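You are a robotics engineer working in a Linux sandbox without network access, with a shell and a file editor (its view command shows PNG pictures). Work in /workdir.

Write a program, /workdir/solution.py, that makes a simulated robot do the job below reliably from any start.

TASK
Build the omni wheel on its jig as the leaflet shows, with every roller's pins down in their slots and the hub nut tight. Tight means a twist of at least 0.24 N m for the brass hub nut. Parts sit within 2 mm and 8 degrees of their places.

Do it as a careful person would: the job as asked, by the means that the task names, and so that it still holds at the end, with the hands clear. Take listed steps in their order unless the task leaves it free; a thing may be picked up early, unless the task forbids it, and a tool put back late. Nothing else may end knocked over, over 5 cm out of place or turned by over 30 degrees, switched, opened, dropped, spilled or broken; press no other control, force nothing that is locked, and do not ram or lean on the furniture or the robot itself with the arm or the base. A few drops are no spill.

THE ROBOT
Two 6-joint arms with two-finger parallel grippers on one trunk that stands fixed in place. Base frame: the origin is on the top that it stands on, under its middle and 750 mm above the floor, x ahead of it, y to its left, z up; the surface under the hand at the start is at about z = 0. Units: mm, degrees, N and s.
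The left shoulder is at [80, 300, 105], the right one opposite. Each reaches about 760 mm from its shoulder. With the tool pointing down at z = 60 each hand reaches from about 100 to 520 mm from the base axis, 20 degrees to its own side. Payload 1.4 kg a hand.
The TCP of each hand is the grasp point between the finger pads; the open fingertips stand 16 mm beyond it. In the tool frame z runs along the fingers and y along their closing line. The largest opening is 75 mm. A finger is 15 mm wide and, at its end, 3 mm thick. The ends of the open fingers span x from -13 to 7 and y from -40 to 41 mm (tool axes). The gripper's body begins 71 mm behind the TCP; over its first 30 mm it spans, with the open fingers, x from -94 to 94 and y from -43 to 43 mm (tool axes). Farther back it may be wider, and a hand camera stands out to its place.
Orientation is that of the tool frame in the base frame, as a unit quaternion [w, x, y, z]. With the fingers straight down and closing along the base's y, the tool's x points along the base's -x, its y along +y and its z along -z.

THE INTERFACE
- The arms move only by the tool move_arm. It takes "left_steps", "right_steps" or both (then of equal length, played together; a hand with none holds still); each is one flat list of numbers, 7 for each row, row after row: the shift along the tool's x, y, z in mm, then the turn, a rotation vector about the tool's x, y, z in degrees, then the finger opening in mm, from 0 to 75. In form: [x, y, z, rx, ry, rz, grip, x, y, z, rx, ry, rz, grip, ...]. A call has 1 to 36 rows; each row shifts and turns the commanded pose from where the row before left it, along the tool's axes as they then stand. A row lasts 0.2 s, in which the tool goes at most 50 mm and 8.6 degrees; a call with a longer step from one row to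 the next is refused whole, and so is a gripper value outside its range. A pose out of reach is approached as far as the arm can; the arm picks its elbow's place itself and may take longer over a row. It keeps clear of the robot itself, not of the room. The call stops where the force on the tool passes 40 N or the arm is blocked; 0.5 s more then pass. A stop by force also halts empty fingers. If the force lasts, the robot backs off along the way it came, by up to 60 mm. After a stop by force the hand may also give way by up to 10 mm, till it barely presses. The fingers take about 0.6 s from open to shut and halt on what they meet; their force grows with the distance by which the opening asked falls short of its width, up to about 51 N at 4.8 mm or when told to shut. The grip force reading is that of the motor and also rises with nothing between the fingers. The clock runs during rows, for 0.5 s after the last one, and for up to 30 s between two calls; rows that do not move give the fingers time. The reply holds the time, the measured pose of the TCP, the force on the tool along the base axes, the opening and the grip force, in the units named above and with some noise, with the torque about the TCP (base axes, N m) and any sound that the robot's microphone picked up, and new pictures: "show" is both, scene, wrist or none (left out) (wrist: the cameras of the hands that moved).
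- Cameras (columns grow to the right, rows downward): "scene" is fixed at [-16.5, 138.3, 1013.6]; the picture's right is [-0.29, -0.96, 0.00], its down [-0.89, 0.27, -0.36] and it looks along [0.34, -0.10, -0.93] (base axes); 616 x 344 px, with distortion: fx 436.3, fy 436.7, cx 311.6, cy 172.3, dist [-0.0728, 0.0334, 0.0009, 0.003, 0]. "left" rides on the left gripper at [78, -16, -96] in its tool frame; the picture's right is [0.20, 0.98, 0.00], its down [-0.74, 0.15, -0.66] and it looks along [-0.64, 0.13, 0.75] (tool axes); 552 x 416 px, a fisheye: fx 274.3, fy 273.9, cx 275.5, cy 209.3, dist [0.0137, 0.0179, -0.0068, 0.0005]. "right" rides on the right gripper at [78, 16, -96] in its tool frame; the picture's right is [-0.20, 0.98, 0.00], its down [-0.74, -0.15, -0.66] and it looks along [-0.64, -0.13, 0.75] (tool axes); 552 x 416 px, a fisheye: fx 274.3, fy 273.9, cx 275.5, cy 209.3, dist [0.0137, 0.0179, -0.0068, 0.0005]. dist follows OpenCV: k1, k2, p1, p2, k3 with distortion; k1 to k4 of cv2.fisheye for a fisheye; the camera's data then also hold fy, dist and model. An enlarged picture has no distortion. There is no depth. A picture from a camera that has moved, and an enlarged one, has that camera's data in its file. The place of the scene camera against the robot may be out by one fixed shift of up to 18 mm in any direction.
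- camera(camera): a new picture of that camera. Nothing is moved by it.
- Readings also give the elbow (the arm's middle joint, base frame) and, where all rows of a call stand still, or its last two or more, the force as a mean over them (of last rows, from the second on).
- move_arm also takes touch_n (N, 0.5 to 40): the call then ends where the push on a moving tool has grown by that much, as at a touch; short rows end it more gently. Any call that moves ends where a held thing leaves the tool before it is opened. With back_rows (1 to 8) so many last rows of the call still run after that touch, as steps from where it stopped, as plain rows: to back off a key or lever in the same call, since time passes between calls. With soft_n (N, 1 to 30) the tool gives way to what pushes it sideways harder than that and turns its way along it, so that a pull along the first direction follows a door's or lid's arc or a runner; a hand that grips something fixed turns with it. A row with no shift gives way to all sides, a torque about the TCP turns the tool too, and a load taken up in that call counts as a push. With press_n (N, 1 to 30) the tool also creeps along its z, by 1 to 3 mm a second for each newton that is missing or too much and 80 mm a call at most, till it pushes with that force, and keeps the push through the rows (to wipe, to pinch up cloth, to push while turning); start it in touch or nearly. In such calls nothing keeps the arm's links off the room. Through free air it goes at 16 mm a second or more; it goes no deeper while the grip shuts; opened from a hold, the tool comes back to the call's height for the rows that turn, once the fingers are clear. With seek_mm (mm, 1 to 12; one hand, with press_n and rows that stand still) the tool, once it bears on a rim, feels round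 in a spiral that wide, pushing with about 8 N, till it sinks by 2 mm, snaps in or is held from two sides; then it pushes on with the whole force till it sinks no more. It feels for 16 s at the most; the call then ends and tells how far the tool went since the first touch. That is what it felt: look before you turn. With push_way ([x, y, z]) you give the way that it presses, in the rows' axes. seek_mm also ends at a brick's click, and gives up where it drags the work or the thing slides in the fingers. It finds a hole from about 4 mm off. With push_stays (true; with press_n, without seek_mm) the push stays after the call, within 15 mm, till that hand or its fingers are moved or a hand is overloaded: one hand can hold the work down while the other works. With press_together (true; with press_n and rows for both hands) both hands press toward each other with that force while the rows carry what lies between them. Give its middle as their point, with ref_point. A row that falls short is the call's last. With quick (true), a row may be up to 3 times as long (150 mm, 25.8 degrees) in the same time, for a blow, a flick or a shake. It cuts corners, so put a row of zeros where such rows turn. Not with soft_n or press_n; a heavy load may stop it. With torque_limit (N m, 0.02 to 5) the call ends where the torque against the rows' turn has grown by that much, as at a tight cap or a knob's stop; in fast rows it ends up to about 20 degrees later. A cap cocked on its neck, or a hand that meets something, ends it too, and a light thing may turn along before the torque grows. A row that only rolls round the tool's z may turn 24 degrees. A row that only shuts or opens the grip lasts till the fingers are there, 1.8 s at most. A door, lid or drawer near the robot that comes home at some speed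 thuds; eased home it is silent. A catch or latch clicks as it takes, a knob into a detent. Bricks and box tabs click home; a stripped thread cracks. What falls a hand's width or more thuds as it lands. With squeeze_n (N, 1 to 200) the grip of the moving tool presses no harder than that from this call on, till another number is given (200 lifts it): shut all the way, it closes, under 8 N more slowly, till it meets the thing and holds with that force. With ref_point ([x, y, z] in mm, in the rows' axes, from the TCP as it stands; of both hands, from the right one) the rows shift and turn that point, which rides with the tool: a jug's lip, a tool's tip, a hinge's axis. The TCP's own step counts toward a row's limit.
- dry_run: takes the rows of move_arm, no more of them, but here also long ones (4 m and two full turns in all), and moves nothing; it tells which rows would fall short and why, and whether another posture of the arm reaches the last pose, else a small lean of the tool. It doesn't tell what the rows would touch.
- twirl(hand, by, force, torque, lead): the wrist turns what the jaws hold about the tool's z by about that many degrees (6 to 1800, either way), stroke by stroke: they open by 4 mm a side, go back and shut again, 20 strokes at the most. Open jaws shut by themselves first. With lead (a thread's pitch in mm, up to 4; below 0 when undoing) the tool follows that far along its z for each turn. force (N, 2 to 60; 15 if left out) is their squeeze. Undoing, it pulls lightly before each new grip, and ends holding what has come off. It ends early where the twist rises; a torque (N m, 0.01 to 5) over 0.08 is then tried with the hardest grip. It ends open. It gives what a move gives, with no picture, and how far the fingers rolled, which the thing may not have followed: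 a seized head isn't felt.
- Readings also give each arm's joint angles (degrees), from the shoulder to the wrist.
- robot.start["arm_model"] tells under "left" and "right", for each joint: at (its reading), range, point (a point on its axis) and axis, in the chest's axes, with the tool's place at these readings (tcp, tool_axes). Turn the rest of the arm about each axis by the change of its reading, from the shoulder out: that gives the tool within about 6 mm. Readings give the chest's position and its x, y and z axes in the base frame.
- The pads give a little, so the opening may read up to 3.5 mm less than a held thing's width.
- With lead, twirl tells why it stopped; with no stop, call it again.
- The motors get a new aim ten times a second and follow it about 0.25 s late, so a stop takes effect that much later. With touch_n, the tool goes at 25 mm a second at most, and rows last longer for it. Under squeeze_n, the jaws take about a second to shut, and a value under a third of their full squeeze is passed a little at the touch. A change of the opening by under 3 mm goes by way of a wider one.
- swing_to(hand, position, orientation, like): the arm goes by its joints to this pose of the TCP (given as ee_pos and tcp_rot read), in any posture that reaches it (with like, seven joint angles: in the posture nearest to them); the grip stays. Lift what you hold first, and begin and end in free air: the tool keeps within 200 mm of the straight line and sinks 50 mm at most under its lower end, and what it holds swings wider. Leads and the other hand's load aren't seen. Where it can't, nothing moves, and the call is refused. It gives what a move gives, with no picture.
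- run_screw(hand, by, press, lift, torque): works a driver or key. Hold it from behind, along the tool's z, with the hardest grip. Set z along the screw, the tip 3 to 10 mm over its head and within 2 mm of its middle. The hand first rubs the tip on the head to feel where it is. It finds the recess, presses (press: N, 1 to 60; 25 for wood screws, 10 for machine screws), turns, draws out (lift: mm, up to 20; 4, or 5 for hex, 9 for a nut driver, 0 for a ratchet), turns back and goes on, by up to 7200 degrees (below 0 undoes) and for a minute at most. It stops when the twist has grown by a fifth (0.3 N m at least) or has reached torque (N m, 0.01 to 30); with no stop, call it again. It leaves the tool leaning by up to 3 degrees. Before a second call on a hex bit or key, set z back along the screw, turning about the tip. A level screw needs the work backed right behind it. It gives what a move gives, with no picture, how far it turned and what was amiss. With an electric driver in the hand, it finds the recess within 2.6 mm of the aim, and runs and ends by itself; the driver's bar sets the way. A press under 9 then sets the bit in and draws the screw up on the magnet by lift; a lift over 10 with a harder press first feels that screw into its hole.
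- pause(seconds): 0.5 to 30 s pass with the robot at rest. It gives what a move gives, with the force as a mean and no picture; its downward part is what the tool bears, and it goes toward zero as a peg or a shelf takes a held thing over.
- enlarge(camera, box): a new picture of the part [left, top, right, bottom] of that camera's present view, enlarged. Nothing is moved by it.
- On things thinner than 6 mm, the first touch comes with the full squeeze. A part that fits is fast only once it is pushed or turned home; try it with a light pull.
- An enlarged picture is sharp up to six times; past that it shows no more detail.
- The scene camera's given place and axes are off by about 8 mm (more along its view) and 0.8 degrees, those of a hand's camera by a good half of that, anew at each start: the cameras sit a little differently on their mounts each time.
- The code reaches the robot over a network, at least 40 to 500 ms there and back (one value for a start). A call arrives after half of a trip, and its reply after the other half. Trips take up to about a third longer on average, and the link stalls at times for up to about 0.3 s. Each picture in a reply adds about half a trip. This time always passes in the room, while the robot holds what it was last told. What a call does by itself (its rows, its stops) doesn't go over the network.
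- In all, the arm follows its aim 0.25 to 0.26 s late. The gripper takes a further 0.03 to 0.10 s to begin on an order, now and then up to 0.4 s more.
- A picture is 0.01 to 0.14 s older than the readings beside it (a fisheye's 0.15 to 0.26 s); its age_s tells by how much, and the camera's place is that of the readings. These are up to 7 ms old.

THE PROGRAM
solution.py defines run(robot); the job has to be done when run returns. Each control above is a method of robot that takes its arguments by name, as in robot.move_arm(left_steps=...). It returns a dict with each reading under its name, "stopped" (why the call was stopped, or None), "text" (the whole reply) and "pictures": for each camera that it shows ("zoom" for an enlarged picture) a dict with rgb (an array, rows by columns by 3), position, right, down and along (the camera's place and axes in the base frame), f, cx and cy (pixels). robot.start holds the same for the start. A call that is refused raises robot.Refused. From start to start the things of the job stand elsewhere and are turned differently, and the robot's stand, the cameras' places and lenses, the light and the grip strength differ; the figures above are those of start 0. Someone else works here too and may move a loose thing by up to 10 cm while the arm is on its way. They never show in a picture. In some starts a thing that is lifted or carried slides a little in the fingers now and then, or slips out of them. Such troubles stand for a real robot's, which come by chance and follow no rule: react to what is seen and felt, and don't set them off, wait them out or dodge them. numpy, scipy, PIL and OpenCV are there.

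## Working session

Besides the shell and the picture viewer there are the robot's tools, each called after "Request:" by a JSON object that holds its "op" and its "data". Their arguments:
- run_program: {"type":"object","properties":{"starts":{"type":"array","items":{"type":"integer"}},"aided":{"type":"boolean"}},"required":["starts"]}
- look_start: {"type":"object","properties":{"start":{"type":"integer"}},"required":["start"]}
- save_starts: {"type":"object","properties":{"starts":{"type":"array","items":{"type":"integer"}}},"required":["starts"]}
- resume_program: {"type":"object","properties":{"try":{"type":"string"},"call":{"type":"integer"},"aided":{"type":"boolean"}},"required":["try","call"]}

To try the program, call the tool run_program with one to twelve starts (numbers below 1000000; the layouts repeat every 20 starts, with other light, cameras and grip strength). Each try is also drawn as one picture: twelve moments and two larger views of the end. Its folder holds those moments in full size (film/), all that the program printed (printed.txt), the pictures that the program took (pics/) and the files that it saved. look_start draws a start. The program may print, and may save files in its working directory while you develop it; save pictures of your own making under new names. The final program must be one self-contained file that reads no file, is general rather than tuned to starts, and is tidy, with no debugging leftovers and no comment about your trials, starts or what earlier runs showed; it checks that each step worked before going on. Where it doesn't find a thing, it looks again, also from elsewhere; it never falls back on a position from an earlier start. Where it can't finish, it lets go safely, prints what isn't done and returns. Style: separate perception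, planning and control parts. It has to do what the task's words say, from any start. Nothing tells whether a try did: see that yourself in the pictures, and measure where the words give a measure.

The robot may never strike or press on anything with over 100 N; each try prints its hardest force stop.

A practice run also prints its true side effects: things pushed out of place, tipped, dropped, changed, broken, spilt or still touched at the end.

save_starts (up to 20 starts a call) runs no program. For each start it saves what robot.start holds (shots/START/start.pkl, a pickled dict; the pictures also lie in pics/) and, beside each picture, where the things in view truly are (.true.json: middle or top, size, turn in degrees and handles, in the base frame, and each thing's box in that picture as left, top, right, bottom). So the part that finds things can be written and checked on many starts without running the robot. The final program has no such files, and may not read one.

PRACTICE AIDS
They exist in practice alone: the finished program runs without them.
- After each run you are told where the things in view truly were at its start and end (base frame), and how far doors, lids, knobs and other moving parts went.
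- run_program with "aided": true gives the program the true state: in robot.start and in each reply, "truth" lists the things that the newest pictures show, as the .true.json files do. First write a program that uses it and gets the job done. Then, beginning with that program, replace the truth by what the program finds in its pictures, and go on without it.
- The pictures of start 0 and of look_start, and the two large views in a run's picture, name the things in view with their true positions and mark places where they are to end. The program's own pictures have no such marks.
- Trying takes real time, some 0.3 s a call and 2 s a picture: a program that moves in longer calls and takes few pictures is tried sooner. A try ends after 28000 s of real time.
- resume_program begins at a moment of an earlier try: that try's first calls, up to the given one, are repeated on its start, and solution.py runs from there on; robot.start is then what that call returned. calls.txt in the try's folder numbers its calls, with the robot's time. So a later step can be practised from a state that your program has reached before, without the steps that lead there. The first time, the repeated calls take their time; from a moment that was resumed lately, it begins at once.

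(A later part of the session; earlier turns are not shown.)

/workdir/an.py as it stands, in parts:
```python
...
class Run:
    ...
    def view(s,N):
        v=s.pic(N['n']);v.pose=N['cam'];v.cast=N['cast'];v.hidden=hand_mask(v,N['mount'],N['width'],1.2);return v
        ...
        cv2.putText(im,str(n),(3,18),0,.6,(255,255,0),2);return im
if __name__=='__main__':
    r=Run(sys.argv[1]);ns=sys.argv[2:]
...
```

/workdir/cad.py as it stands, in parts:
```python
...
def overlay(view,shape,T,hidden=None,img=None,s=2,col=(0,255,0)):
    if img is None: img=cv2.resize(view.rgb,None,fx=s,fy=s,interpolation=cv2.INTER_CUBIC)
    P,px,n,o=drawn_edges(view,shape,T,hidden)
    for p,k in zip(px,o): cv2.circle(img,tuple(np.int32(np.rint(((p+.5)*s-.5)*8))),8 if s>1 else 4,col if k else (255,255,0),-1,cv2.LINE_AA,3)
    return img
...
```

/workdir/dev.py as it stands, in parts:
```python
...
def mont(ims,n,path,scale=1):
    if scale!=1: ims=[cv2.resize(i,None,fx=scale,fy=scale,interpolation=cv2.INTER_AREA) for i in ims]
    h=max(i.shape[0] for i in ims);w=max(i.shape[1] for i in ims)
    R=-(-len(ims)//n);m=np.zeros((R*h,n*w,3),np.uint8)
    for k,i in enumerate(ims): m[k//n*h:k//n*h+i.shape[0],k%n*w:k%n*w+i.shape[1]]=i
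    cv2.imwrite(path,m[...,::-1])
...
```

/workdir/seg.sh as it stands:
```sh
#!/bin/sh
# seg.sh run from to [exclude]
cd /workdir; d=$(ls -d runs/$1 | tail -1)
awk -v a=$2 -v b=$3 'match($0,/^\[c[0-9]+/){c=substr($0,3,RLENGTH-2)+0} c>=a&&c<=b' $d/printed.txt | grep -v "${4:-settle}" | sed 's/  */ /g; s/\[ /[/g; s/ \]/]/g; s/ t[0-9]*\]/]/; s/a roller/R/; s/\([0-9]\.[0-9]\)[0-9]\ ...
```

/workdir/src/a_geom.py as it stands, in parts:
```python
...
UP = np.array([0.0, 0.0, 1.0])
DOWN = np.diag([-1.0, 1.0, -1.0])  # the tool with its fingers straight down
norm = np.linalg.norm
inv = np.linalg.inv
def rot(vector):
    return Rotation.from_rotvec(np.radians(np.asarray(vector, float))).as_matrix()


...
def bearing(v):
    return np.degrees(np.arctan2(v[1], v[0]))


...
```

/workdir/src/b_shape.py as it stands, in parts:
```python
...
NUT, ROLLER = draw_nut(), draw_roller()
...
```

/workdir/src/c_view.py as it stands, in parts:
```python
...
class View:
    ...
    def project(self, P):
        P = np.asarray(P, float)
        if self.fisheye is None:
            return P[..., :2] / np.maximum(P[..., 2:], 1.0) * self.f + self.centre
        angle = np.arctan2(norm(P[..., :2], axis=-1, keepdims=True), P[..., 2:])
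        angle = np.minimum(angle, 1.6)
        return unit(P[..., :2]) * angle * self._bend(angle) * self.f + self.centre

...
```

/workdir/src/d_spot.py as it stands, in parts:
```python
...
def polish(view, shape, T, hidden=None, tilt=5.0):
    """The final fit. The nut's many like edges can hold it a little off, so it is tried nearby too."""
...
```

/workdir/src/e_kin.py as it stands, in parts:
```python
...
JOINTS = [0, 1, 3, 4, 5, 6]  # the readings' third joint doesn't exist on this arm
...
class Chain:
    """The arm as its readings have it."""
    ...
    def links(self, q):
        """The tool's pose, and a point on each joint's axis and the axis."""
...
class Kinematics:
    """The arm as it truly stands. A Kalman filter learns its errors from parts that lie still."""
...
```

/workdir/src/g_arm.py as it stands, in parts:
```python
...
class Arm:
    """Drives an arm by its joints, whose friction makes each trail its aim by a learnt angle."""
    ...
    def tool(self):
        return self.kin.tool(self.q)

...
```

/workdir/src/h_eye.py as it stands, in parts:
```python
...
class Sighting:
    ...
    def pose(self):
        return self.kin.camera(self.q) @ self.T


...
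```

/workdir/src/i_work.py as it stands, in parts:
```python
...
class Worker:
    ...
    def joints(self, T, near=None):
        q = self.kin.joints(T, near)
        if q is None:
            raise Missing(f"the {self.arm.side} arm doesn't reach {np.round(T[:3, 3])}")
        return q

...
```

View /workdir/v/a.png

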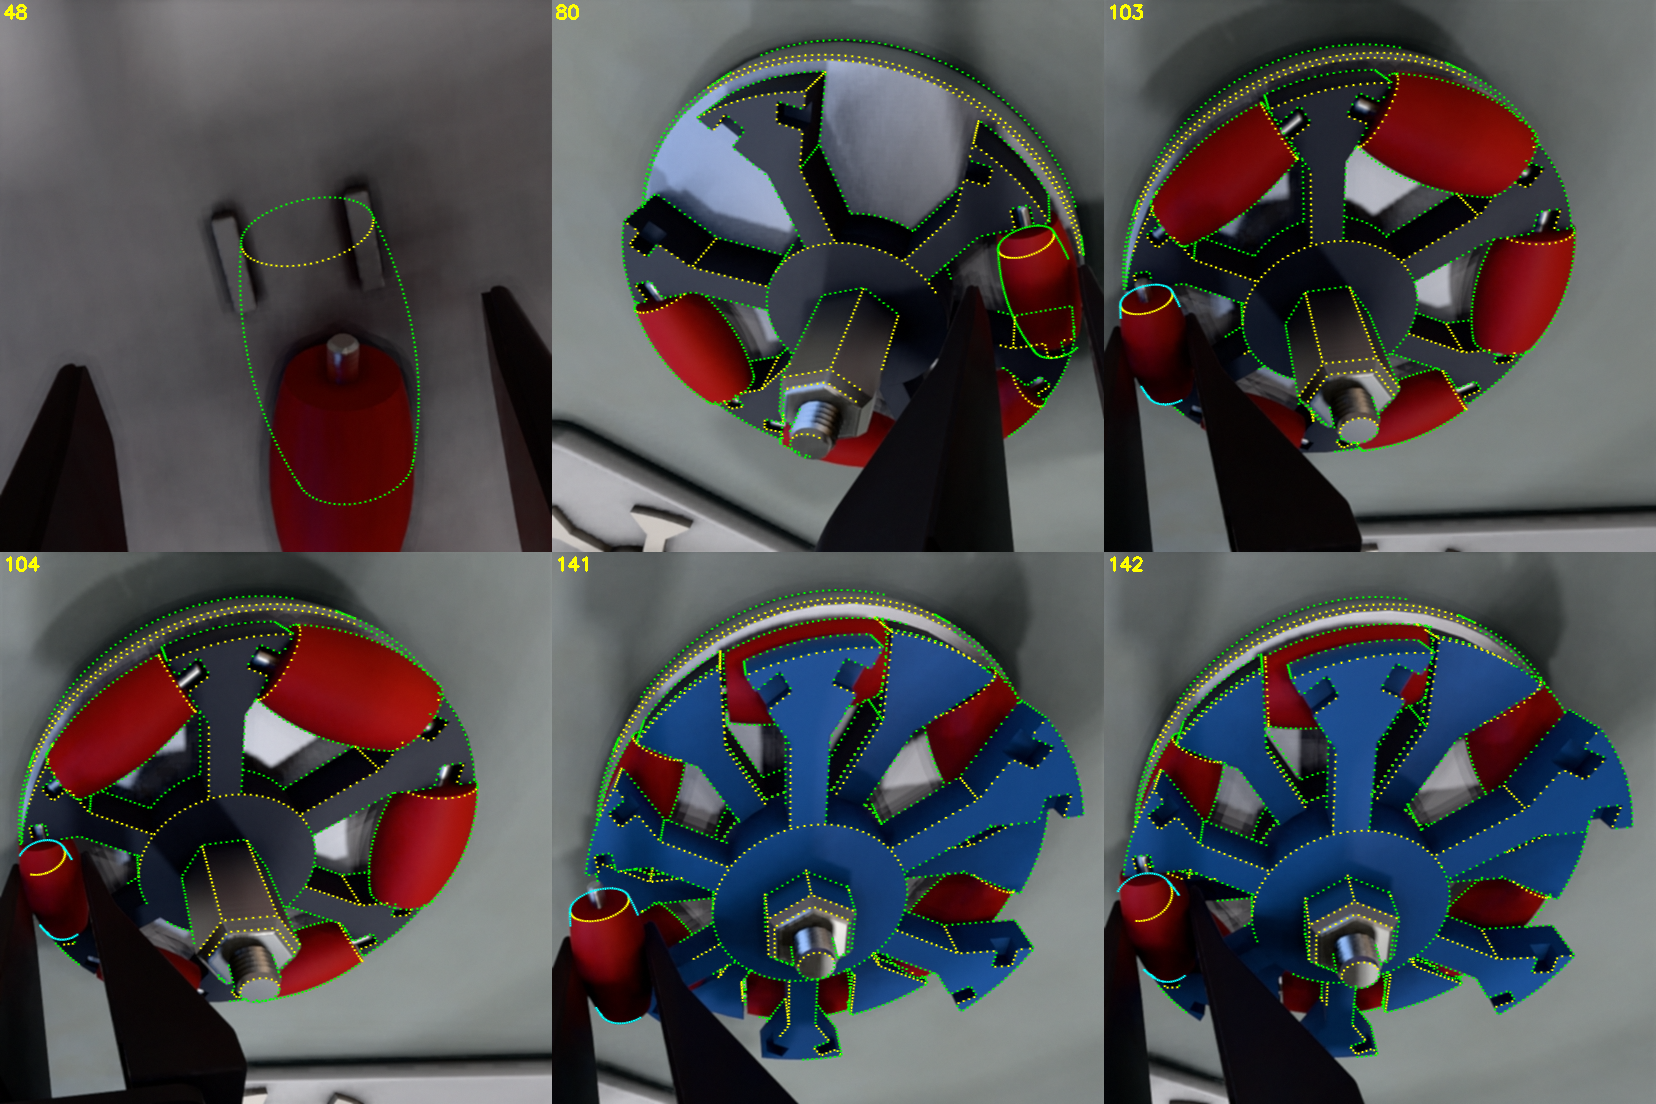

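```bash
cd /workdir && cat > a2.py <<'EOF'
from an import *
def crop(r,n,T=None,k=4,raw=False,half=62):
    N=[N for N in r.notes if N['n']==n and N.get('shape')=='a roller'][0]; v=r.view(N); T=N['T'] if T is None else T
    im=cv2.resize(np.uint8(255*(v.rgb/255)**.6),None,fx=k,fy=k,interpolation=cv2.INTER_CUBIC)
    if not raw: overlay(v,ROLLER,T,None,im,k,(0,255,255))
    c=np.int32(v.project(T[:3,3])*k);h=int(26*v.f[0]/T[2,3]*k)
    im=cv2.copyMakeBorder(im,h,h,h,h,0)[c[1]:c[1]+2*h,c[0]:c[0]+2*h]
    im=cv2.resize(im,(400,400),interpolation=cv2.INTER_AREA);cv2.putText(im,str(n),(3,18),0,.6,(255,255,0),2);return im
if __name__=='__main__':
    r=Run('026*t12');ims=[]
    for n in (104,142):
        N=[N for N in r.notes if N['n']==n and N['kind']=='held'][0];v=r.view(N);last=inv(N['mount'])@N['hold']
        f=polish(v,ROLLER,last);print(f.support,f.score,(N['mount']@f.T)[:3,2:].T)
        ims+=[crop(r,n,last,raw=True),crop(r,n,last),crop(r,n,f.T)]
    mont(ims,3,'v/a.png',1)
EOF
python3 a2.py; grep -n "def overlay" -A14 cad.py
```

```text
0.6219512195121951 72.84003736713791 [[-1.    0.02 -0.04]
 [-3.17  0.06 11.7 ]]
0.6829268292682927 72.37400999816654 [[-1.    0.01 -0.01]
 [-1.72  0.07 10.47]]
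34:def overlay(view,shape,T,hidden=None,img=None,s=2,col=(0,255,0)):
35-    if img is None: img=cv2.resize(view.rgb,None,fx=s,fy=s,interpolation=cv2.INTER_CUBIC)
36-    P,px,n,o=drawn_edges(view,shape,T,hidden)
37-    for p,k in zip(px,o): cv2.circle(img,tuple(np.int32(np.rint(((p+.5)*s-.5)*8))),8 if s>1 else 4,col if k else (255,255,0),-1,cv2.LINE_AA,3)
38-    return img
39-G0=dict(R=59,Rb=21.5,w=3.5,gap=18,Rr=51,sw=2.6,sd=23)
40-GS=dict(hub=dict(G0,h=14,hb=14,af=18,z1=47,z2=49,af2=15,rs=4,z3=60),middle=dict(G0,t=3,z0=11,h=22,hb=22,af=18.6,R2=59,gap2=18,w2=3.5),
41-  cover=dict(R=59,Rb=21.5,w=3.5,gap=18,t=3,hb=14,af=18.6),wheel=dict(R=61.5,h=14,af=10,z1=24,z2=26,af2=8))
42-from scipy.spatial import cKDTree
43-class Light(Shape):
44-    CELL=32
45-    def fill(s,*a,**k): pass
46-def bundle(name,g,views,Ts,fixed,reaches=(2.5,2,1.5,1,1,.7,.5,.4,.3,.3),bld=build):
47-    keys=[k for k in g if k not in fixed];g={k:v+(0 if k in fixed else .0013) for k,v in g.items()}
48-    for rmm in reaches:
```

View /workdir/v/a.png

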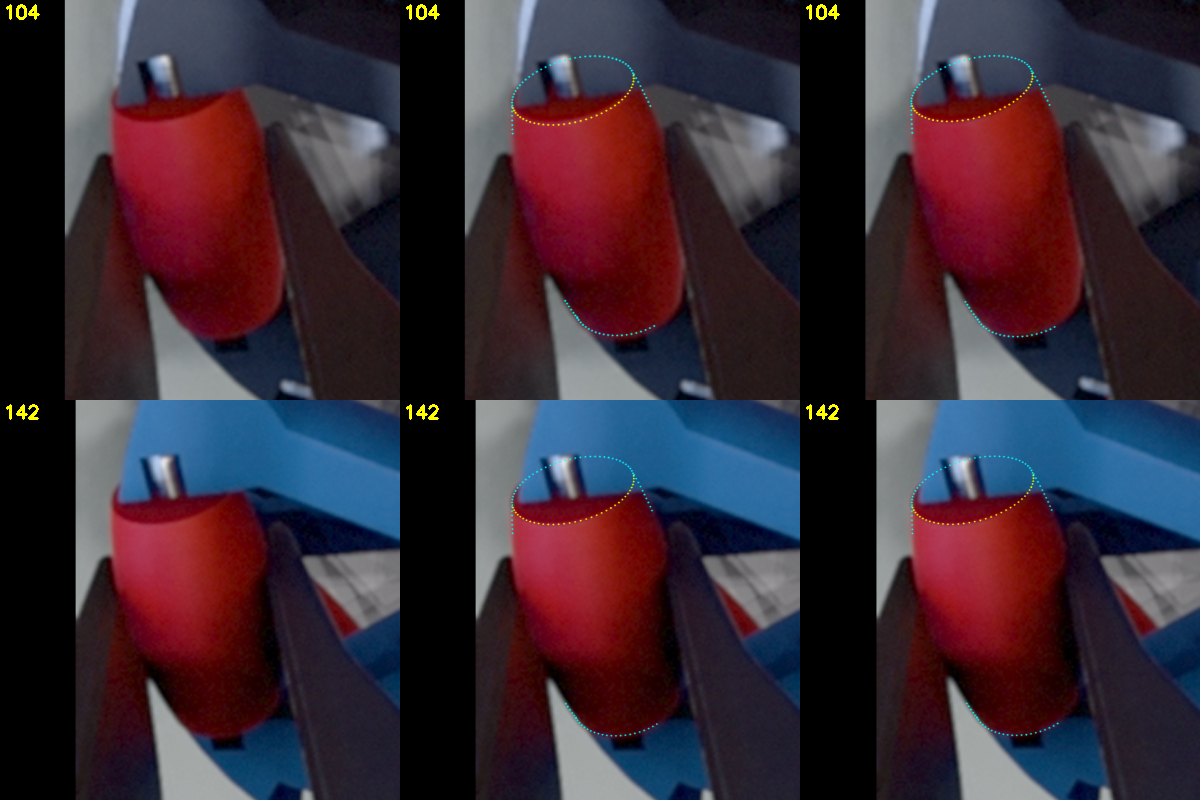

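```bash
cd /workdir && cat >> an.py <<'EOF'
def kin_of(r,side,call=10**9):
    N=[N for N in r.notes if N['side']==side and N['call']<=call][-1]
    k=Kinematics(Chain(r.start['arm_model'][side],np.array(r.start['chest position'])),N['mount']);k.state=N['state'].copy();return k,N
EOF
cat > t.py <<'EOF'
from an import *
r=Run('026*t14');k,N=kin_of(r,'left');print(k.state,k.chain.low,k.chain.high);W=N['wheel'];print(W[:3,3])
b=bearing(W[:3,3]-k.chain.foot)
for z in (62,88,96):
  for a in (-105,-90,-60,-30,0,30,60,90,105):
    q=k.joints(pose(W[:3,3]*[1,1,0]+z*UP,rot([0,0,b+a])@DOWN));print(z,a,None if q is None else np.round(q),end='; ')
  print()
for s in (3,12,14,15):
    r=Run(f'026*t{s}');out=[];prev=None
    for N in r.notes:
        if N['kind']=='held' and N['shape']=='a roller' and prev['held'] is None:
            h=N['mount']@N['T'];out.append(f"{N['side'][0]}({N['hold'][0,3]:.1f},{N['hold'][2,3]:.1f})>({h[0,3]:.1f},{h[2,3]:.1f}) s{57*h[2,2]*np.sign(h[0,2]):.0f} r{prev['q'][5]:.0f}")
        prev=N
    print(s,' | '.join(out))
EOF
python3 t.py;  ./seg.sh '026*t12' 403 408 zzz; ./seg.sh '026*t12' 480 530 "see wheel\|held"; ./seg.sh '026*t12' 918 920 zzz;./seg.sh '026*t12' 944 954 zzz
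```

```text
[ 0.03  0.3  -0.22 -3.82 -0.72 -5.94  0.2   0.1   0.34  0.1  -0.54  1.02  1.29  0.99 -0.64  0.56 -0.09  0.17] [-148.  -88.   17.  -88.    2. -118.] [173. 118. 175.  88. 178. 118.]
[437.3   45.65   0.17]
62 -105 [ 39.  40.  65.  78.  90. -93.]; 62 -90 [ 39.  44.  59.  81.  90. -78.]; 62 -60 [ 39.  52.  45.  87.  91. -49.]; 62 -30 None; 62 0 None; 62 30 None; 62 60 None; 62 90 [28. 46. 56. 83. 90. 90.]; 62 105 [ 28.  42.  62.  80.  90. 105.]; 
88 -105 [ 39.  40.  59.  84.  90. -93.]; 88 -90 [ 39.  44.  52.  87.  90. -78.]; 88 -60 None; 88 -30 None; 88 0 None; 88 30 None; 88 60 None; 88 90 None; 88 105 [ 28.  42.  55.  87.  90. 105.]; 
96 -105 [ 39.  41.  56.  86.  90. -94.]; 96 -90 None; 96 -60 None; 96 -30 None; 96 0 None; 96 30 None; 96 60 None; 96 90 None; 96 105 None; 
3 r(-1.1,11.1)>(-1.7,11.2) s0 r-77 | r(-0.9,11.0)>(-1.6,12.0) s-7 r-77 | r(-0.4,12.2)>(-1.0,13.3) s-0 r-70 | r(-1.2,11.6)>(-2.0,12.4) s-0 r-71 | r(1.3,12.1)>(0.0,13.5) s-7 r-68 | r(0.2,11.8)>(-1.5,14.3) s-7 r-58 | r(-0.5,12.2)>(-1.2,13.0) s0 r-55 | r(-0.1,11.5)>(-0.5,12.7) s-7 r-52 | r(0.7,11.4)>(-3.3,14.2) s-18 r-47 | r(-0.2,10.6)>(-1.1,11.2) s-7 r-49 | r(-0.0,10.5)>(-0.7,11.1) s-7 r-48 | r(0.2,12.3)>(-0.6,13.2) s-7 r-48 | r(-0.6,11.9)>(-1.6,12.9) s-7 r-48
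12 r(-1.6,11.3)>(-3.1,12.8) s-0 r-76 | r(-2.4,10.4)>(-3.6,11.3) s0 r-59 | r(-1.7,10.8)>(-2.7,11.8) s0 r-65 | r(-1.4,11.9)>(-2.6,13.3) s0 r-60 | r(-1.5,10.4)>(-2.7,12.1) s0 r-57 | r(-1.6,11.3)>(-4.2,13.4) s1 r-70 | r(-2.6,10.9)>(-5.2,12.1) s1 r-65 | r(-1.2,10.6)>(-4.0,12.1) s1 r-65 | r(-1.3,11.5)>(-3.7,12.8) s1 r-65 | r(-1.3,10.3)>(-2.7,12.0) s1 r-65 | r(-1.8,11.0)>(-3.1,12.8) s1 r-73 | r(-2.0,10.8)>(-3.3,13.0) s1 r-73 | r(-0.8,11.5)>(-1.7,12.5) s0 r-54 | r(-0.5,11.5)>(-1.1,12.4) s-7 r-52 | r(0.2,12.3)>(-0.4,13.4) s-7 r-50 | r(-0.3,12.4)>(-1.3,14.0) s-7 r-50 | r(-1.4,10.4)>(-2.0,11.5) s0 r-43 | r(-1.0,11.6)>(-1.9,12.4) s0 r-35 | r(-0.2,10.9)>(-1.5,13.1) s-7 r-50
14 l(0.1,11.7)>(-4.0,10.0) s-7 r-15 | l(-2.1,14.5)>(-2.8,16.5) s0 r-15 | l(0.7,14.4)>(1.5,17.0) s-7 r-25 | r(2.1,11.8)>(1.5,12.8) s-19 r94 | r(-0.8,10.6)>(-1.8,11.9) s-0 r-82 | r(-2.3,9.8)>(-2.7,10.4) s-0 r-80 | r(0.4,11.1)>(0.1,11.6) s-14 r-75
15 l(-0.1,12.2)>(-0.8,13.1) s1 r-24 | l(-2.3,11.0)>(-2.8,11.5) s0 r-31 | l(-2.8,9.9)>(-3.3,10.9) s1 r-35 | r(-0.8,12.3)>(-2.7,15.1) s-0 r-71 | r(-1.9,11.1)>(-4.3,14.8) s-0 r-67 | r(0.6,12.2)>(-0.0,13.2) s-14 r-59 | l(-1.2,12.7)>(-1.3,13.5) s1 r-18 | l(0.4,11.4)>(0.9,13.6) s-7 r-26 | l(-2.3,12.3)>(-3.0,13.2) s1 r-39 | r(0.4,11.5)>(0.2,12.4) s-14 r-68 | r(-1.8,12.2)>(-6.3,19.5) s-0 r-60 | r(-2.7,10.6)>(-3.1,11.4) s-0 r-55
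[c403 p132] held 0.9 106.8 [-3.7 -0.2 12.8] [-57.3 0.1 -0.6] d [-0.0 0.0 0.0] w 18.5
[c403 p132] see wheel 0.7 1560.5 [323.9 56.3 0.2] d [-0.0 0.4 0.] tilt 0.1 yaw 12.62
[c403 p132] AGAIN the right arm doesn't reach [372. 63. 73.]
[c404 p132] settle right 1 [0.1 0.0 2.0 -0.8 -0.0 0.3] [1. 1.9 -2.7 1.0 1.0 0.9] [-2.1 -0.4 -8.8]
[c405 p133] held 0.9 107.7 [-3.7 -0.2 12.7] [-57.3 0.1 -0.5] d [0.0 0.0 -0.1] w 18.5
[c405 p133] see wheel 0.7 1534.7 [323.8 55.7 0.7] d [-0.1 -0.5 0.4] tilt 0.1 yaw 12.59
[c406 p133] settle right 0 [0.0 -0.6 2.5 -6.8 -0.0 0.2] [1.0 2.6 -3.2 7.0 1.0 0.9] [11.7 18.2 -5.2]
[c408 p133] TROUBLE
trying again: the right arm didn't get where it was sent
[c481 p152] gripped 18.3 20.0 [-1.8 0. 11.0]
[c484 p152] settle right 15 [0.2 -1.9 3.6 -1.6 -0.0 0.2] [0.5 2.8 -3.4 1.3 1.0 1.0] [-3.8 -1.0 -0.4]
[c486 p153] settle right 2 [0.2 -0.7 1.7 -0.4 -0.0 0.3] [0.5 2.0 -2.2 0.4 1.0 0.8] [-3.8 -1.8 -1.6]
[c487 p154] line up [-0.2 4.4 -0.1] 14.7 elbow 43.91
[c488 p154] settle right 0 [0.1 -1.4 1.6 -0.8 0.0 0.4] [0.5 2.9 -2.3 0.9 0.9 0.7] [-1.8 -0.3 4.8]
[c489 p154] settle right 0 [-0.0 -0.8 1.2 -0.4 -0.2 0.0] [0.6 2.7 -1.9 0.7 1.2 1.0] [-1.7 -1.2 1.0]
[c490 p154] settle right 0 [0.1 -0.8 1.7 -0.4 0.3 0.2] [0.5 2.8 -2.4 0.8 0.7 0.8] [-2.5 -2.5 -0.8]
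[c491 p154] settle right 0 [0.0 -0.3 1.0 -0.2 -0.0 0.2] [0.5 2.6 -1.7 0.7 1.0 0.7] [-1.8 -1.4 -1.4]
[c492 p154] settle right 0 [0.0 -0.0 1.1 0.1 -0.0 -0.2] [0.6 2.3 -1.8 0.4 1.0 1.1] [-2.5 -3.1 -4.7]
[c493 p154] settle right 0 [-0.0 -0.3 1.3 -0.3 0.0 -0.1] [0.6 2.6 -2.0 0.9 1. 1.0] [-1.1 -2.6 -3.3]
[c494 p154] settle right 0 [0.2 -0.3 2.0 -0.5 0.2 0.0] [0.4 2.7 -2.7 1.1 0.7 0.9] [-3.1 -3. -5.4]
[c495 p155] line up [-2.4 4.9 -0.0] 12.6 elbow 44.41
[c496 p155] settle right 2 [0.0 -0.3 1.9 -0.2 0.1 0.1] [0.5 2.7 -2.6 0.9 0.8 0.8] [-2.9 -4.6 -5.5]
[c497 p155] settle right 0 [-0.0 -0.1 1.2 0.1 -0.1 0.1] [0.6 2.5 -1.9 0.5 1.0 0.8] [-2.8 -3.6 -4.3]
[c498 p155] settle right 0 [0.0 -0.4 0.9 0.2 -0.0 -0.1] [0.5 2.8 -1.6 0.4 1.0 1.1] [-2.7 -2.8 -0.9]
[c499 p155] settle right 0 [-0.0 -0.6 1.7 -0.1 -0.2 -0.2] [0.6 3. -2.4 0.7 1.2 1.1] [-2.6 -3.9 -3.0]
[c500 p155] settle right 0 [-0.1 -0.7 2.4 -0.6 -0.2 -0.1] [0.7 3.1 -3.1 1.3 1.2 1.1] [-2.3 -4.6 -4.7]
[c501 p155] settle right 0 [0.0 -0.5 1.6 -0.2 -0.0 -0.0] [0.5 2.9 -2.3 0.9 1.1 1.1] [-2.8 -2.9 -2.8]
[c502 p155] settle right 0 [0.0 -0.8 2.1 -0.5 -0.2 -0.] [0.5 3.2 -2.8 1.2 1.2 1.0] [-3.2 -3.3 -2.5]
[c503 p156] line up [-0.9 4.0 0.2] 14.9 elbow 45.26
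[c504 p156] settle right 0 [-0.0 -0.5 1.9 -0.3 -0.1 0.1] [0.6 2.9 -2.6 1.0 1.2 0.9] [-2.2 -4.1 -4.0]
[c505 p156] settle right 0 [-0.0 -0.5 2.0 -0.5 -0.1 0.1] [0.6 2.9 -2.7 1.2 1.2 0.9] [-2.7 -3.6 -4.5]
[c506 p156] settle right 0 [0.0 -0.6 2.4 -0.8 -0.1 0.1] [0.5 3.0 -3.1 1.5 1.3 0.9] [-3.3 -3.5 -5.6]
[c507 p156] settle right 0 [0.0 -0.6 1.9 -0.1 0.0 -0.2] [0.5 3. -2.6 0.8 1.1 1.2] [-3.0 -5.0 -3.8]
[c508 p156] settle right 0 [0.0 -0.2 1.9 -0.2 0.0 -0.] [0.5 2.6 -2.6 0.9 1.0 1.0] [-2.7 -4.3 -5.9]
[c509 p156] settle right 0 [0.0 -0.7 2.4 -0.6 -0.0 -0.1] [0.5 3.1 -3.1 1.3 1.1 1.1] [-3.3 -4.3 -4.7]
[c510 p156] settle right 0 [0.0 -0.9 2.0 -0.4 -0.0 0.2] [0.5 3.3 -2.7 1.1 1.1 0.8] [-2.7 -3.6 -1.4]
[c511 p157] line up [-2.2 4.3 0.4] 14.2 elbow 45.02
[c512 p157] settle right 0 [0.0 -0.5 1.7 -0.0 0.0 0.1] [0.5 2.9 -2.4 0.7 1.1 0.8] [-3.0 -4.2 -3.0]
[c513 p157] settle right 0 [-0.0 -0.9 2.2 -0.4 -0.1 0.1] [0.6 3.3 -2.9 1.1 1.3 0.8] [-2.9 -4.7 -2.5]
[c514 p157] settle right 0 [0.0 -0.9 1.8 -0.2 0.0 0.0] [0.5 3.3 -2.5 0.9 1.1 0.9] [-3.2 -3.7 -0.7]
[c515 p157] settle right 0 [-0.0 -0.6 2.4 -0.2 -0.0 0.2] [0.6 3.0 -3.1 0.9 1.2 0.7] [-3.5 -6.1 -5.4]
[c516 p157] settle right 0 [0. -0.7 1.6 0.0 0.0 -0.0] [0.5 3.1 -2.3 0.6 1.1 0.9] [-2.6 -4.2 -0.7]
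[c517 p157] settle right 0 [0.0 -0.9 2.0 -0.4 0.0 -0.0] [0.5 3.3 -2.7 1.1 1.1 1.] [-2.9 -3.6 -1.4]
[c518 p157] settle right 0 [0.0 -0.5 2.3 -0.3 -0.1 -0.0] [0.5 2.9 -3.0 1.0 1.3 1.] [-3.9 -5.0 -6.1]
[c519 p158] line up [-3.8 6.1 -0.1] 12.0 elbow 44.71
[c520 p158] settle right 2 [-0.0 -0.8 2.5 -0.5 -0.1 0.1] [0.6 3.2 -3.2 1.2 1.2 0.7] [-3.2 -5.0 -4.2]
[c521 p158] settle right 0 [-0.1 -0.8 2.1 -0.4 -0.2 -0.1] [0.7 3.2 -2.8 1.1 1.4 1.0] [-2.3 -4.5 -3.0]
[c522 p158] settle right 0 [0.0 -0.5 2.1 -0.2 0.2 -0.0] [0.5 2.9 -2.8 0.9 1.0 0.9] [-3.5 -5.2 -5.3]
[c523 p158] settle right 0 [-0.0 -0.4 2.1 -0.0 -0.0 0.1] [0.5 2.8 -2.8 0.7 1.2 0.7] [-4.0 -5.7 -5.8]
[c524 p158] settle right 0 [-0.0 -1.0 2.5 -0.3 -0.0 0.0] [0.6 3.4 -3.2 1.0 1.3 0.8] [-3.5 -5.5 -3.0]
[c525 p158] settle right 0 [-0.0 -0.5 1.6 0.1 -0.0 0.2] [0.6 2.9 -2.3 0.6 1.3 0.6] [-3.4 -4.7 -2.8]
[c526 p158] settle right 0 [-0.0 -0.8 2.5 -0.6 -0.0 -0.1] [0.6 3.2 -3.2 1.3 1.3 0.9] [-2.5 -4.8 -4.0]
[c527 p159] AGAIN R doesn't line up
[c529 p159] settle right 1 [0.0 -0.7 2.7 -0.2 0.0 -0.1] [0.5 3.1 -3.4 0.9 1.2 1.0] [-3.6 -5.7 -6.7]
[c918 p289] settle left 4 [-0.0 -1.8 4.1 -1.8 0.1 0.0] [0.4 3.6 -4.8 1.8 0.5 0.6] [-4.7 -0.1 -2.9]
[c920 p289] TROUBLE
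trying again: the left arm didn't get where it was sent
[c944 p295] AGAIN the brass hub nut can't be fitted as it is held
[c944 p295] TROUBLE
trying again: the brass hub nut can't be fitted as it is held
[c946 p295] settle left 21 [-0.2 1. -0.2 0.2 0.2 -0.2] [0.6 0.5 0.6 -0.8 0.4 1.1] [0.1 1.5 -1.1]
[c947 p295] settle left 5 [-0.5 -0.3 -13.4 15.2 -0.5 -1.2] [1.0 1.3 13.9 -15.9 1.1 2.3] [-3.0 0.9 58.6]
[c949 p295] TROUBLE
trying again: the left arm didn't get where it was sent
[c951 p295] settle left 1 [0.1 0.5 -0.3 0.1 0.0 0.2] [0.3 0.4 0.7 -0.8 0.5 0.8] [0.8 -0.2 0.0]
[c952 p295] settle left 5 [-0.5 -1.0 -13.5 15.6 -0.6 -0.6] [1. 1.7 14.2 -16.4 1.2 1.6] [-3.8 -0.0 60.8]
[c954 p295] TROUBLE
trying again: the left arm didn't get where it was sent
```

```bash
cd /workdir && cat > aim.py <<'EOF'
from an import *
def aims(r,side):
    ch=Chain(r.start['arm_model'][side],np.array(r.start['chest position']));k=Kinematics(ch,np.eye(4));T=None;q=None
    for i,(name,a,c) in enumerate(r.log):
        qs=[]
        if name=='swing_to' and a['hand']==side:
            T=pose(a['position'],Rotation.from_quat(np.roll(a['orientation'],-1)).as_matrix());q=np.array(a['like'])[JOINTS];qs=[q]
        elif name=='move_arm' and side+'_steps' in a:
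            for row in np.reshape(a[side+'_steps'],(-1,7)):
                T=T@pose(row[:3],rot(row[3:6]))
                if abs(row[:6]).max()>0:
                    q2=k.joints(T,q);q=q if q2 is None else q2
                qs.append(q)
        else: continue
        yield i+1,name,np.array(qs),T,c,np.array(c[side+'_joint angles'])[JOINTS],ch
if __name__=='__main__':
    r=Run(sys.argv[1]);side=sys.argv[2]
    for i,name,qs,T,c,q,ch in aims(r,side):
        if i>int(sys.argv[4]): break
        if i>=int(sys.argv[3]):
            P=lambda q:norm(ch.links(q)[1][3]-ch.points[1])
            print(i,name[0],len(qs),'el',round(qs[:,2].min()),round(q[2]),'pit',round(qs[:,3].max(),1),round(q[3]),'lag',np.round(qs[-1]-q,1)[1:4],'dR',round(P(qs[-1])-P(q),1))
EOF
python3 aim.py '026*t12' right 395 492 | awk '{printf "%s%s",$0,(NR%2?"  |  ":"\n")}'; python3 aim.py '026*t12' left 946 947;  python3 -c "
from an import *
r=Run('026*t12');print(r.log[946][2]['text'][:600])"
```

```text
395 m 12 el 135 138 pit 53.7 51 lag [ 0.9  0.6 -0.6] dR -2.2  |  396 m 2 el 137 138 pit 51.0 51 lag [-0.2 -0.3  0.2] dR 1.2
397 m 6 el 137 138 pit 51.0 51 lag [-0.2 -0.3  0.3] dR 1.2  |  398 m 7 el 137 138 pit 51.0 51 lag [-1.1 -0.2  0.1] dR 0.8
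399 m 9 el 116 117 pit 75.8 74 lag [ 0.9 -1.6  2.1] dR 5.6  |  400 m 35 el 33 38 pit 82.9 79 lag [ 2.4 -1.7  0.6] dR 1.9
402 m 13 el 28 33 pit 86.0 82 lag [ 2.7 -2.1  0.8] dR 1.9  |  404 m 13 el 26 33 pit 86.7 82 lag [ 2.  -2.7  1. ] dR 2.2
406 m 13 el 20 27 pit 87.5 80 lag [ 2.7 -3.2  7. ] dR 1.8  |  407 m 6 el 24 25 pit 87.5 79 lag [ 2.6 -1.5  8.2] dR 1.0
408 s 1 el 25 25 pit 79.3 79 lag [-0.8 -0.1  0. ] dR -0.0  |  409 m 7 el 23 22 pit 81.2 79 lag [-0.   0.5  2.2] dR -0.1
410 m 35 el 22 115 pit 81.0 78 lag [ 0.6  0.6 -0.6] dR -2.2  |  411 m 17 el 119 137 pit 72.9 52 lag [ 0.5  0.7 -0.6] dR -2.7
412 m 11 el 138 137 pit 51.1 52 lag [ 1.4  0.8 -0.5] dR -3.1  |  413 m 2 el 136 137 pit 52.1 52 lag [ 0.  -0.4  0.2] dR 1.7
414 m 2 el 136 137 pit 52.1 52 lag [ 0.  -0.4  0.2] dR 1.7  |  415 m 11 el 136 136 pit 52.1 52 lag [-0.8 -0.1  0. ] dR 0.5
416 m 9 el 116 117 pit 74.9 73 lag [ 0.6 -1.4  1.8] dR 4.9  |  417 m 26 el 34 38 pit 87.3 84 lag [ 1.7 -0.7  0.3] dR 0.9
419 m 27 el 38 104 pit 83.8 75 lag [ 0.9  0.4 -0.5] dR -1.3  |  422 m 35 el 104 116 pit 79.8 77 lag [ 0.7  0.5 -0.6] dR -1.8
424 m 17 el 120 134 pit 72.8 56 lag [ 0.7  0.7 -0.6] dR -2.6  |  426 m 12 el 135 138 pit 53.7 51 lag [ 0.7  0.3 -0.6] dR -1.0
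427 m 2 el 138 138 pit 50.9 51 lag [-0.2 -0.4  0.1] dR 1.6  |  428 m 6 el 138 138 pit 50.9 51 lag [-0.3 -0.4  0.2] dR 1.7
429 m 7 el 138 138 pit 51.0 51 lag [-0.8 -0.2  0.2] dR 0.9  |  430 m 9 el 116 118 pit 75.7 74 lag [ 1.2 -1.8  2. ] dR 6.2
431 m 33 el 32 37 pit 82.9 80 lag [ 1.9 -1.2 -0.2] dR 1.4  |  433 m 14 el 33 39 pit 82.0 78 lag [ 2.  -1.6  0.3] dR 1.7
435 m 13 el 33 39 pit 81.8 78 lag [ 2.2 -2.   0.6] dR 2.1  |  437 m 7 el 37 39 pit 78.3 77 lag [ 2.  -2.1  1. ] dR 2.1
439 m 8 el 37 38 pit 79.5 78 lag [ 1.6 -1.3  1.7] dR 1.4  |  440 m 2 el 37 38 pit 78.6 78 lag [ 1.7 -1.4  0.9] dR 1.5
441 m 4 el 37 38 pit 78.6 78 lag [ 2.  -0.8  0.5] dR 0.9  |  443 m 8 el 37 37 pit 78.1 78 lag [ 1.8 -0.4 -0.7] dR 0.5
444 m 2 el 37 38 pit 79.1 78 lag [ 1.9 -0.5  0.8] dR 0.6  |  445 m 4 el 37 38 pit 79.1 78 lag [ 2.4 -0.5  0.8] dR 0.6
447 m 8 el 37 38 pit 78.3 78 lag [ 2.5 -0.6 -0.9] dR 0.6  |  448 m 2 el 37 37 pit 79.1 78 lag [ 2.4 -0.4  0.6] dR 0.5
449 m 3 el 37 37 pit 79.1 78 lag [ 2.4 -0.4  0.6] dR 0.5  |  451 m 8 el 37 37 pit 78.6 79 lag [ 2.5 -0.4 -1.4] dR 0.5
452 m 2 el 37 37 pit 79.9 79 lag [ 2.5 -0.4  0.8] dR 0.5  |  453 m 3 el 37 38 pit 79.9 79 lag [ 2.5 -0.5  0.8] dR 0.6
455 m 8 el 37 38 pit 79.1 80 lag [ 2.7 -0.8 -1.5] dR 0.9  |  456 m 2 el 37 38 pit 80.6 80 lag [ 2.7 -0.7  0.6] dR 0.8
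457 m 3 el 37 38 pit 80.6 80 lag [ 2.6 -0.9  0.7] dR 1.0  |  459 m 8 el 36 37 pit 81.4 80 lag [-0.7 -1.3  1.4] dR 1.1
460 m 36 el 36 92 pit 82.0 82 lag [-0.9  0.5 -0.5] dR -1.4  |  461 m 27 el 94 115 pit 84.3 81 lag [ 0.5  0.5 -0.6] dR -1.7
462 m 18 el 119 139 pit 76.8 53 lag [ 0.7  0.5 -0.5] dR -2.0  |  463 m 10 el 140 138 pit 52.6 53 lag [ 2.6  1.7 -0.6] dR -6.8
464 m 2 el 137 138 pit 53.6 53 lag [ 0.1 -0.4  0.2] dR 1.8  |  465 m 2 el 137 138 pit 53.6 53 lag [ 0.1 -0.4  0.2] dR 1.8
466 m 11 el 137 137 pit 53.6 54 lag [-0.7 -0.1 -0.1] dR 0.6  |  467 m 9 el 116 118 pit 76.1 74 lag [ 1.  -1.7  1.9] dR 5.9
468 m 36 el 34 37 pit 87.1 84 lag [ 1.9 -1.5  1.8] dR 1.5  |  469 m 7 el 36 39 pit 84.8 83 lag [ 2.4 -1.7  0.3] dR 1.9
471 m 27 el 37 104 pit 83.6 74 lag [ 1.   0.5 -0.4] dR -1.4  |  474 m 36 el 103 116 pit 80.2 77 lag [ 0.8  0.5 -0.6] dR -1.8
475 m 1 el 117 116 pit 76.7 77 lag [ 0.8  0.4 -0.5] dR -1.4  |  477 m 17 el 120 135 pit 73.2 57 lag [ 0.6  0.6 -0.5] dR -2.1
479 m 12 el 136 139 pit 54.2 51 lag [ 1.   0.2 -0.3] dR -0.5  |  480 m 2 el 139 139 pit 51.4 51 lag [-0.2 -0.5  0.3] dR 2.1
481 m 6 el 139 139 pit 51.4 51 lag [-0.2 -0.5  0.4] dR 2.1  |  482 m 7 el 139 139 pit 51.4 51 lag [-0.5 -0.3  0.2] dR 1.3
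483 m 9 el 117 119 pit 75.8 74 lag [ 1.2 -1.8  1.9] dR 6.3  |  484 m 30 el 27 34 pit 86.7 82 lag [ 2.8 -3.4  1.3] dR 2.7
486 m 14 el 37 44 pit 79.3 75 lag [ 2.  -2.2  0.4] dR 2.7  |  488 m 13 el 38 44 pit 79.0 74 lag [ 3.  -2.3  0.9] dR 2.9
489 m 12 el 38 44 pit 79.2 75 lag [ 2.7 -1.9  0.7] dR 2.4  |  490 m 12 el 38 44 pit 79.3 75 lag [ 2.8 -2.4  0.9] dR 3.0
491 m 12 el 38 43 pit 79.4 75 lag [ 2.6 -1.7  0.7] dR 2.2  |  492 m 13 el 38 44 pit 79.4 76 lag [ 2.4 -1.8  0.4] dR 2.3
946 m 34 el 39 122 pit 72.1 69 lag [ 0.5  0.6 -0.8] dR -2.3
947 m 17 el 127 134 pit 64.0 58 lag [  1.4  13.9 -15.9] dR -56.1
t: 2333.8
left_ee_pos: [230.8, 325.8, 97.7]
left_tcp_rot: [0.18, -0.028, 0.983, -0.001]
left_wrist_force: [3.3, -1.4, 0.7]
left_moment: [0.02, 0.1, 0.07]
left_grip_width: 35.2
left_grip_force: 24.8
left_joint angles: [-9.9, -32.6, 0.0, 133.9, 58.2, 87.0, -6.1]
left_elbow: [-59.8, 280.2, 327.2]
left hand out of reach, approached as far as the arm can: row 3 (row 3: the arm would meet the robot's body; short by 9.0 mm and 1.0 degrees)
right_ee_pos: [293.3, -433.4, 128.0]
right_tcp_rot: [0.025, 0.293, 0.956, 0.004]
right_wrist_force: [-1.5, 0.3, -0.7]
right_moment: [0.05, 0.03, 0.03]
right_grip_w
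```

```bash
cd /workdir && cat > t.py <<'EOF'
from aim import *
for s in (3,12,14,15):
  r=Run(f'026*t{s}')
  for side in ('left','right'):
    D=[]
    for i,name,qs,T,c,q,ch in aims(r,side):
        if len(qs)>=12 and abs(qs[-1]-qs[-4]-0.05*Arm.RUN_UP).max()<0.08: D.append([q[2],*(qs[-1]-q)[1:4],len(qs)])
    D=np.array(D);o=''
    for a,b in ((20,38),(38,46),(46,55),(55,70),(70,100),(100,150)):
        m=D[(D[:,0]>=a)&(D[:,0]<b)]
        if len(m): o+=f' | {a}: n{len(m)} '+' '.join(f'{x:.1f}±{y:.1f}' for x,y in zip(np.median(m[:,1:4],0),m[:,1:4].std(0)))
    print(s,side[0],o)
r=Run('026*t12')
import collections
for s in (3,12,14,15):
  r=Run(f'026*t{s}');print(s,[(i+1,l[:5],l[-75:]) for i,(n,a,c) in enumerate(r.log) if isinstance(c,dict) for l in c['text'].split('\n') if ' hand ' in l or 'sound' in l or 'heard' in l][:12])
EOF
python3 t.py
```

```text
3 l  | 55: n1 0.6±0.0 0.5±0.0 -0.6±0.0 | 70: n6 0.8±0.2 0.5±0.2 -0.4±0.2 | 100: n25 0.7±0.2 0.6±0.2 -0.5±0.2
3 r  | 20: n58 2.6±0.7 -2.4±1.2 0.9±0.7 | 38: n79 3.1±0.7 -3.2±1.4 1.5±0.8 | 46: n18 1.9±0.3 -0.4±0.5 -0.1±0.4 | 55: n25 1.7±0.3 0.2±0.4 -0.2±0.3 | 70: n46 1.4±0.2 0.4±0.3 -0.5±0.3 | 100: n10 1.3±0.2 0.4±0.2 -0.4±0.1
12 l  | 20: n3 0.9±1.2 -0.4±2.0 0.3±0.8 | 38: n8 1.6±0.7 0.4±1.7 -0.5±0.9 | 46: n1 1.4±0.0 0.0±0.0 -0.1±0.0 | 55: n9 1.2±0.3 0.2±0.4 -0.2±0.3 | 70: n9 1.2±0.2 0.1±0.3 -0.3±0.2 | 100: n31 1.0±0.5 0.7±5.7 -0.8±6.6
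12 r  | 20: n34 1.6±0.6 -0.7±1.1 0.0±0.6 | 38: n83 2.8±0.9 -2.3±1.4 0.7±0.7 | 46: n45 3.1±0.9 -2.7±1.6 1.0±0.8 | 55: n14 1.3±0.3 0.7±0.5 -0.7±0.3 | 70: n47 1.2±0.3 0.6±0.4 -0.7±0.2 | 100: n54 0.8±0.3 0.7±0.2 -0.6±0.2
14 l  | 20: n4 0.9±0.6 1.0±1.0 -1.2±0.6 | 38: n25 1.6±0.5 0.9±0.6 -0.9±0.3 | 46: n5 1.2±0.3 1.0±0.4 -0.8±0.4 | 55: n33 0.8±0.3 1.1±0.4 -1.0±0.3 | 70: n30 0.9±0.3 1.0±0.3 -0.8±0.2 | 100: n25 0.9±0.2 0.9±0.3 -0.8±0.3
14 r  | 20: n9 1.2±0.3 0.7±0.4 -0.9±0.3 | 38: n3 1.2±0.5 0.6±1.1 -0.7±0.8 | 46: n4 1.4±0.3 0.3±0.5 -0.4±0.3 | 55: n3 1.1±0.1 0.6±0.0 -0.5±0.1 | 70: n9 0.9±0.4 0.8±0.3 -0.6±0.2 | 100: n7 0.5±0.3 1.0±0.2 -0.8±0.1
15 l  | 20: n4 2.2±0.4 -1.0±0.4 -0.3±0.2 | 38: n15 2.2±0.3 -0.4±0.6 -0.4±0.3 | 46: n11 2.7±0.6 -0.7±0.9 -0.2±0.5 | 55: n12 1.7±0.4 0.2±0.6 -0.7±0.3 | 70: n25 1.5±0.4 0.4±0.4 -0.7±0.2 | 100: n57 1.3±0.3 0.5±0.3 -1.0±0.3
15 r  | 20: n7 1.2±0.3 0.7±0.5 -0.9±0.2 | 38: n18 1.3±0.3 0.3±0.3 -0.7±0.2 | 46: n12 1.4±0.3 0.4±0.5 -0.6±0.3 | 55: n4 1.3±0.2 0.8±0.4 -0.9±0.3 | 70: n14 1.3±0.2 0.6±0.3 -0.8±0.3 | 100: n9 1.0±0.2 0.8±0.3 -1.1±0.3
3 [(185, 'right', 'oint 4 at its end (1 is at the shoulder); short by 12.0 mm and 0.0 degrees)')]
12 [(407, 'right', 'joint 4 at its end (1 is at the shoulder); short by 8.0 mm and 0.0 degrees)'), (919, 'left ', 'oint 4 at its end (1 is at the shoulder); short by 13.0 mm and 0.0 degrees)'), (947, 'left ', "ow 3: the arm would meet the robot's body; short by 9.0 mm and 1.0 degrees)"), (952, 'left ', "w 3: the arm would meet the robot's body; short by 10.0 mm and 1.0 degrees)"), (957, 'left ', "w 3: the arm would meet the robot's body; short by 10.0 mm and 1.0 degrees)"), (962, 'left ', "w 3: the arm would meet the robot's body; short by 10.0 mm and 1.0 degrees)"), (967, 'left ', "w 3: the arm would meet the robot's body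; short by 10.0 mm and 1.0 degrees)"), (972, 'left ', "w 3: the arm would meet the robot's body; short by 10.0 mm and 1.0 degrees)"), (977, 'left ', "w 3: the arm would meet the robot's body; short by 10.0 mm and 1.0 degrees)")]
14 []
15 []
```

```bash
cd /workdir && cat > t.py <<'EOF'
from aim import *
for s,a,b in ((12,484,586),(3,600,706)):
  r=Run(f'026*t{s}');o=[]
  for i,name,qs,T,c,q,ch in aims(r,'right'):
    if a<=i<=b and (i%4==0 or i>b-16): o.append(f"{i}{name[0]} el{q[2]:.0f} {np.round(qs[-1]-q,1)[1:4]} {np.round((T-ch.tool(q))[:3,3]).astype(int)}".replace('  ',' '))
  print(' | '.join(o))
EOF
python3 t.py
```

```text
484m el34 [ 2.8 -3.4 1.3] [ 0 5 -7] | 488m el44 [ 3. -2.3 0.9] [ -1  3 -13] | 492m el44 [ 2.4 -1.8 0.4] [ 0  4 -11] | 496m el45 [ 2.8 -2.6 1. ] [ -1  4 -10] | 500m el46 [ 3.2 -3.1 1.3] [ -1  5 -11] | 504m el45 [ 2.9 -2.6 1.1] [ -1  4 -12] | 508m el45 [ 2.6 -2.6 1. ] [ 0 4 -9] | 512m el44 [ 2.9 -2.4 0.8] [ 0  4 -13] | 516m el44 [ 3.1 -2.3 0.7] [ 0  4 -15] | 520m el46 [ 3.3 -3.2 1.3] [ 0  4 -12] | 524m el46 [ 3.4 -3.2 1.1] [ 1  5 -12] | 528m el36 [ 3.3 -6.5 4.1] [-1 2 2] | 536m el45 [ 3.4 -2.9 1. ] [ 1  4 -14] | 544m el46 [ 3.4 -3.3 1. ] [ 2  5 -13] | 552m el46 [ 3.3 -3.  1. ] [ 1  5 -13] | 560m el46 [ 3.3 -2.7 1. ] [ 0  4 -14] | 568m el46 [ 3. -3.2 1. ] [ 2  5 -10] | 571m el46 [ 3.3 -2.9 0.9] [ 1  5 -13] | 573m el42 [ 0.2 -4.4 2.7] [-2 2 18] | 574m el116 [ 1.3 -0. -0.8] [ 3 2 -3] | 575m el139 [ 1.2 0.1 -0.8] [ 0 2 -3] | 576m el139 [ 2.7 0.1 -0.6] [-3 0 -8] | 577m el138 [ 0.7 -0.8 0.3] [2 1 1] | 578m el138 [ 0.7 -0.8 0.3] [2 1 1] | 579m el138 [-0.3 -0.5 0.1] [2 2 3] | 580m el119 [ 1.2 -2.  1.6] [2 2 5] | 581m el42 [ 4.3 -4.6 2. ] [ 2  7 -13] | 582m el42 [ 4.1 -4.7 2. ] [ 2  6 -11] | 583s el42 [-0.1 0.1 -0.1] [-1 0 0] | 584m el37 [ 1.6 -0.2 0.4]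 [ -1  1 -11] | 586m el36 [1. 0.6 0.8] [ -4 -3 -11]
600m el87 [ 0.6 -0.6 0.4] [ 0 1 -1] | 604m el32 [ 2.5 -1.3 -0. ] [ 0  5 -15] | 608m el38 [ 2.8 -2.8 0.9] [ 1  4 -11] | 612m el38 [ 3.3 -2.9 1.2] [ 0  4 -16] | 616m el38 [ 2.8 -2.3 0.7] [ 1  3 -14] | 620m el38 [ 3. -2.6 1.3] [ -1  3 -14] | 624m el39 [ 3.4 -4.  1.9] [ 0  4 -11] | 628m el38 [ 2.7 -2.8 1.3] [ 0  3 -11] | 632m el40 [ 3.1 -3.4 1.7] [ 0  3 -12] | 636m el40 [ 3.2 -3.5 1.5] [ 1  4 -12] | 640m el39 [ 3. -2.4 1.2] [ 0  2 -15] | 644m el40 [ 3.1 -3.4 1.8] [ 0  3 -12] | 648m el36 [ 0.3 -5.1 3.5] [-2 -1 19] | 656m el41 [ 3.6 -3.3 1.7] [ -1  3 -16] | 664m el41 [ 3.5 -3.3 1.4] [ -1  4 -15] | 672m el40 [ 3.2 -3.2 1.6] [ -1  3 -13] | 680m el41 [ 3.1 -2.2 1. ] [ -2  3 -17] | 688m el42 [ 3.8 -4.3 2.4] [ -3  4 -13] | 691m el42 [ 4.2 -4.6 2.4] [ -2  5 -15] | 693m el39 [ 0.7 -5.4 3.6] [-4 1 18] | 694m el65 [ 1.7 -1.  0.8] [-3 4 -6] | 695m el87 [1.3 0.2 0.3] [-6 0 -9] | 696m el87 [2.6 0.1 0.4] [ -7 -1 -17] | 697m el87 [ 0.8 -1.2 1.3] [-2 1 0] | 698m el87 [ 0.9 -1.1 1.3] [-2 1 -1] | 699m el87 [-1.9 -1.1 1.2] [ 1 3 17] | 700m el64 [ 1.2 -2.  2.8] [-6 0 1] | 701m el46 [ 4.2 -4.7 2.6] [ -2  6 -11] | 702m el46 [ 4.2 -4.8 2.7] [ -2  6 -11] | 703s el46 [0.1 0. 0. ] [-1 0 -1] | 704m el40 [ 1.5 0.5 -0.7] [ 0  3 -13] | 706m el42 [ 1.7 -0.1 -0.2] [ -1  3 -12]
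```

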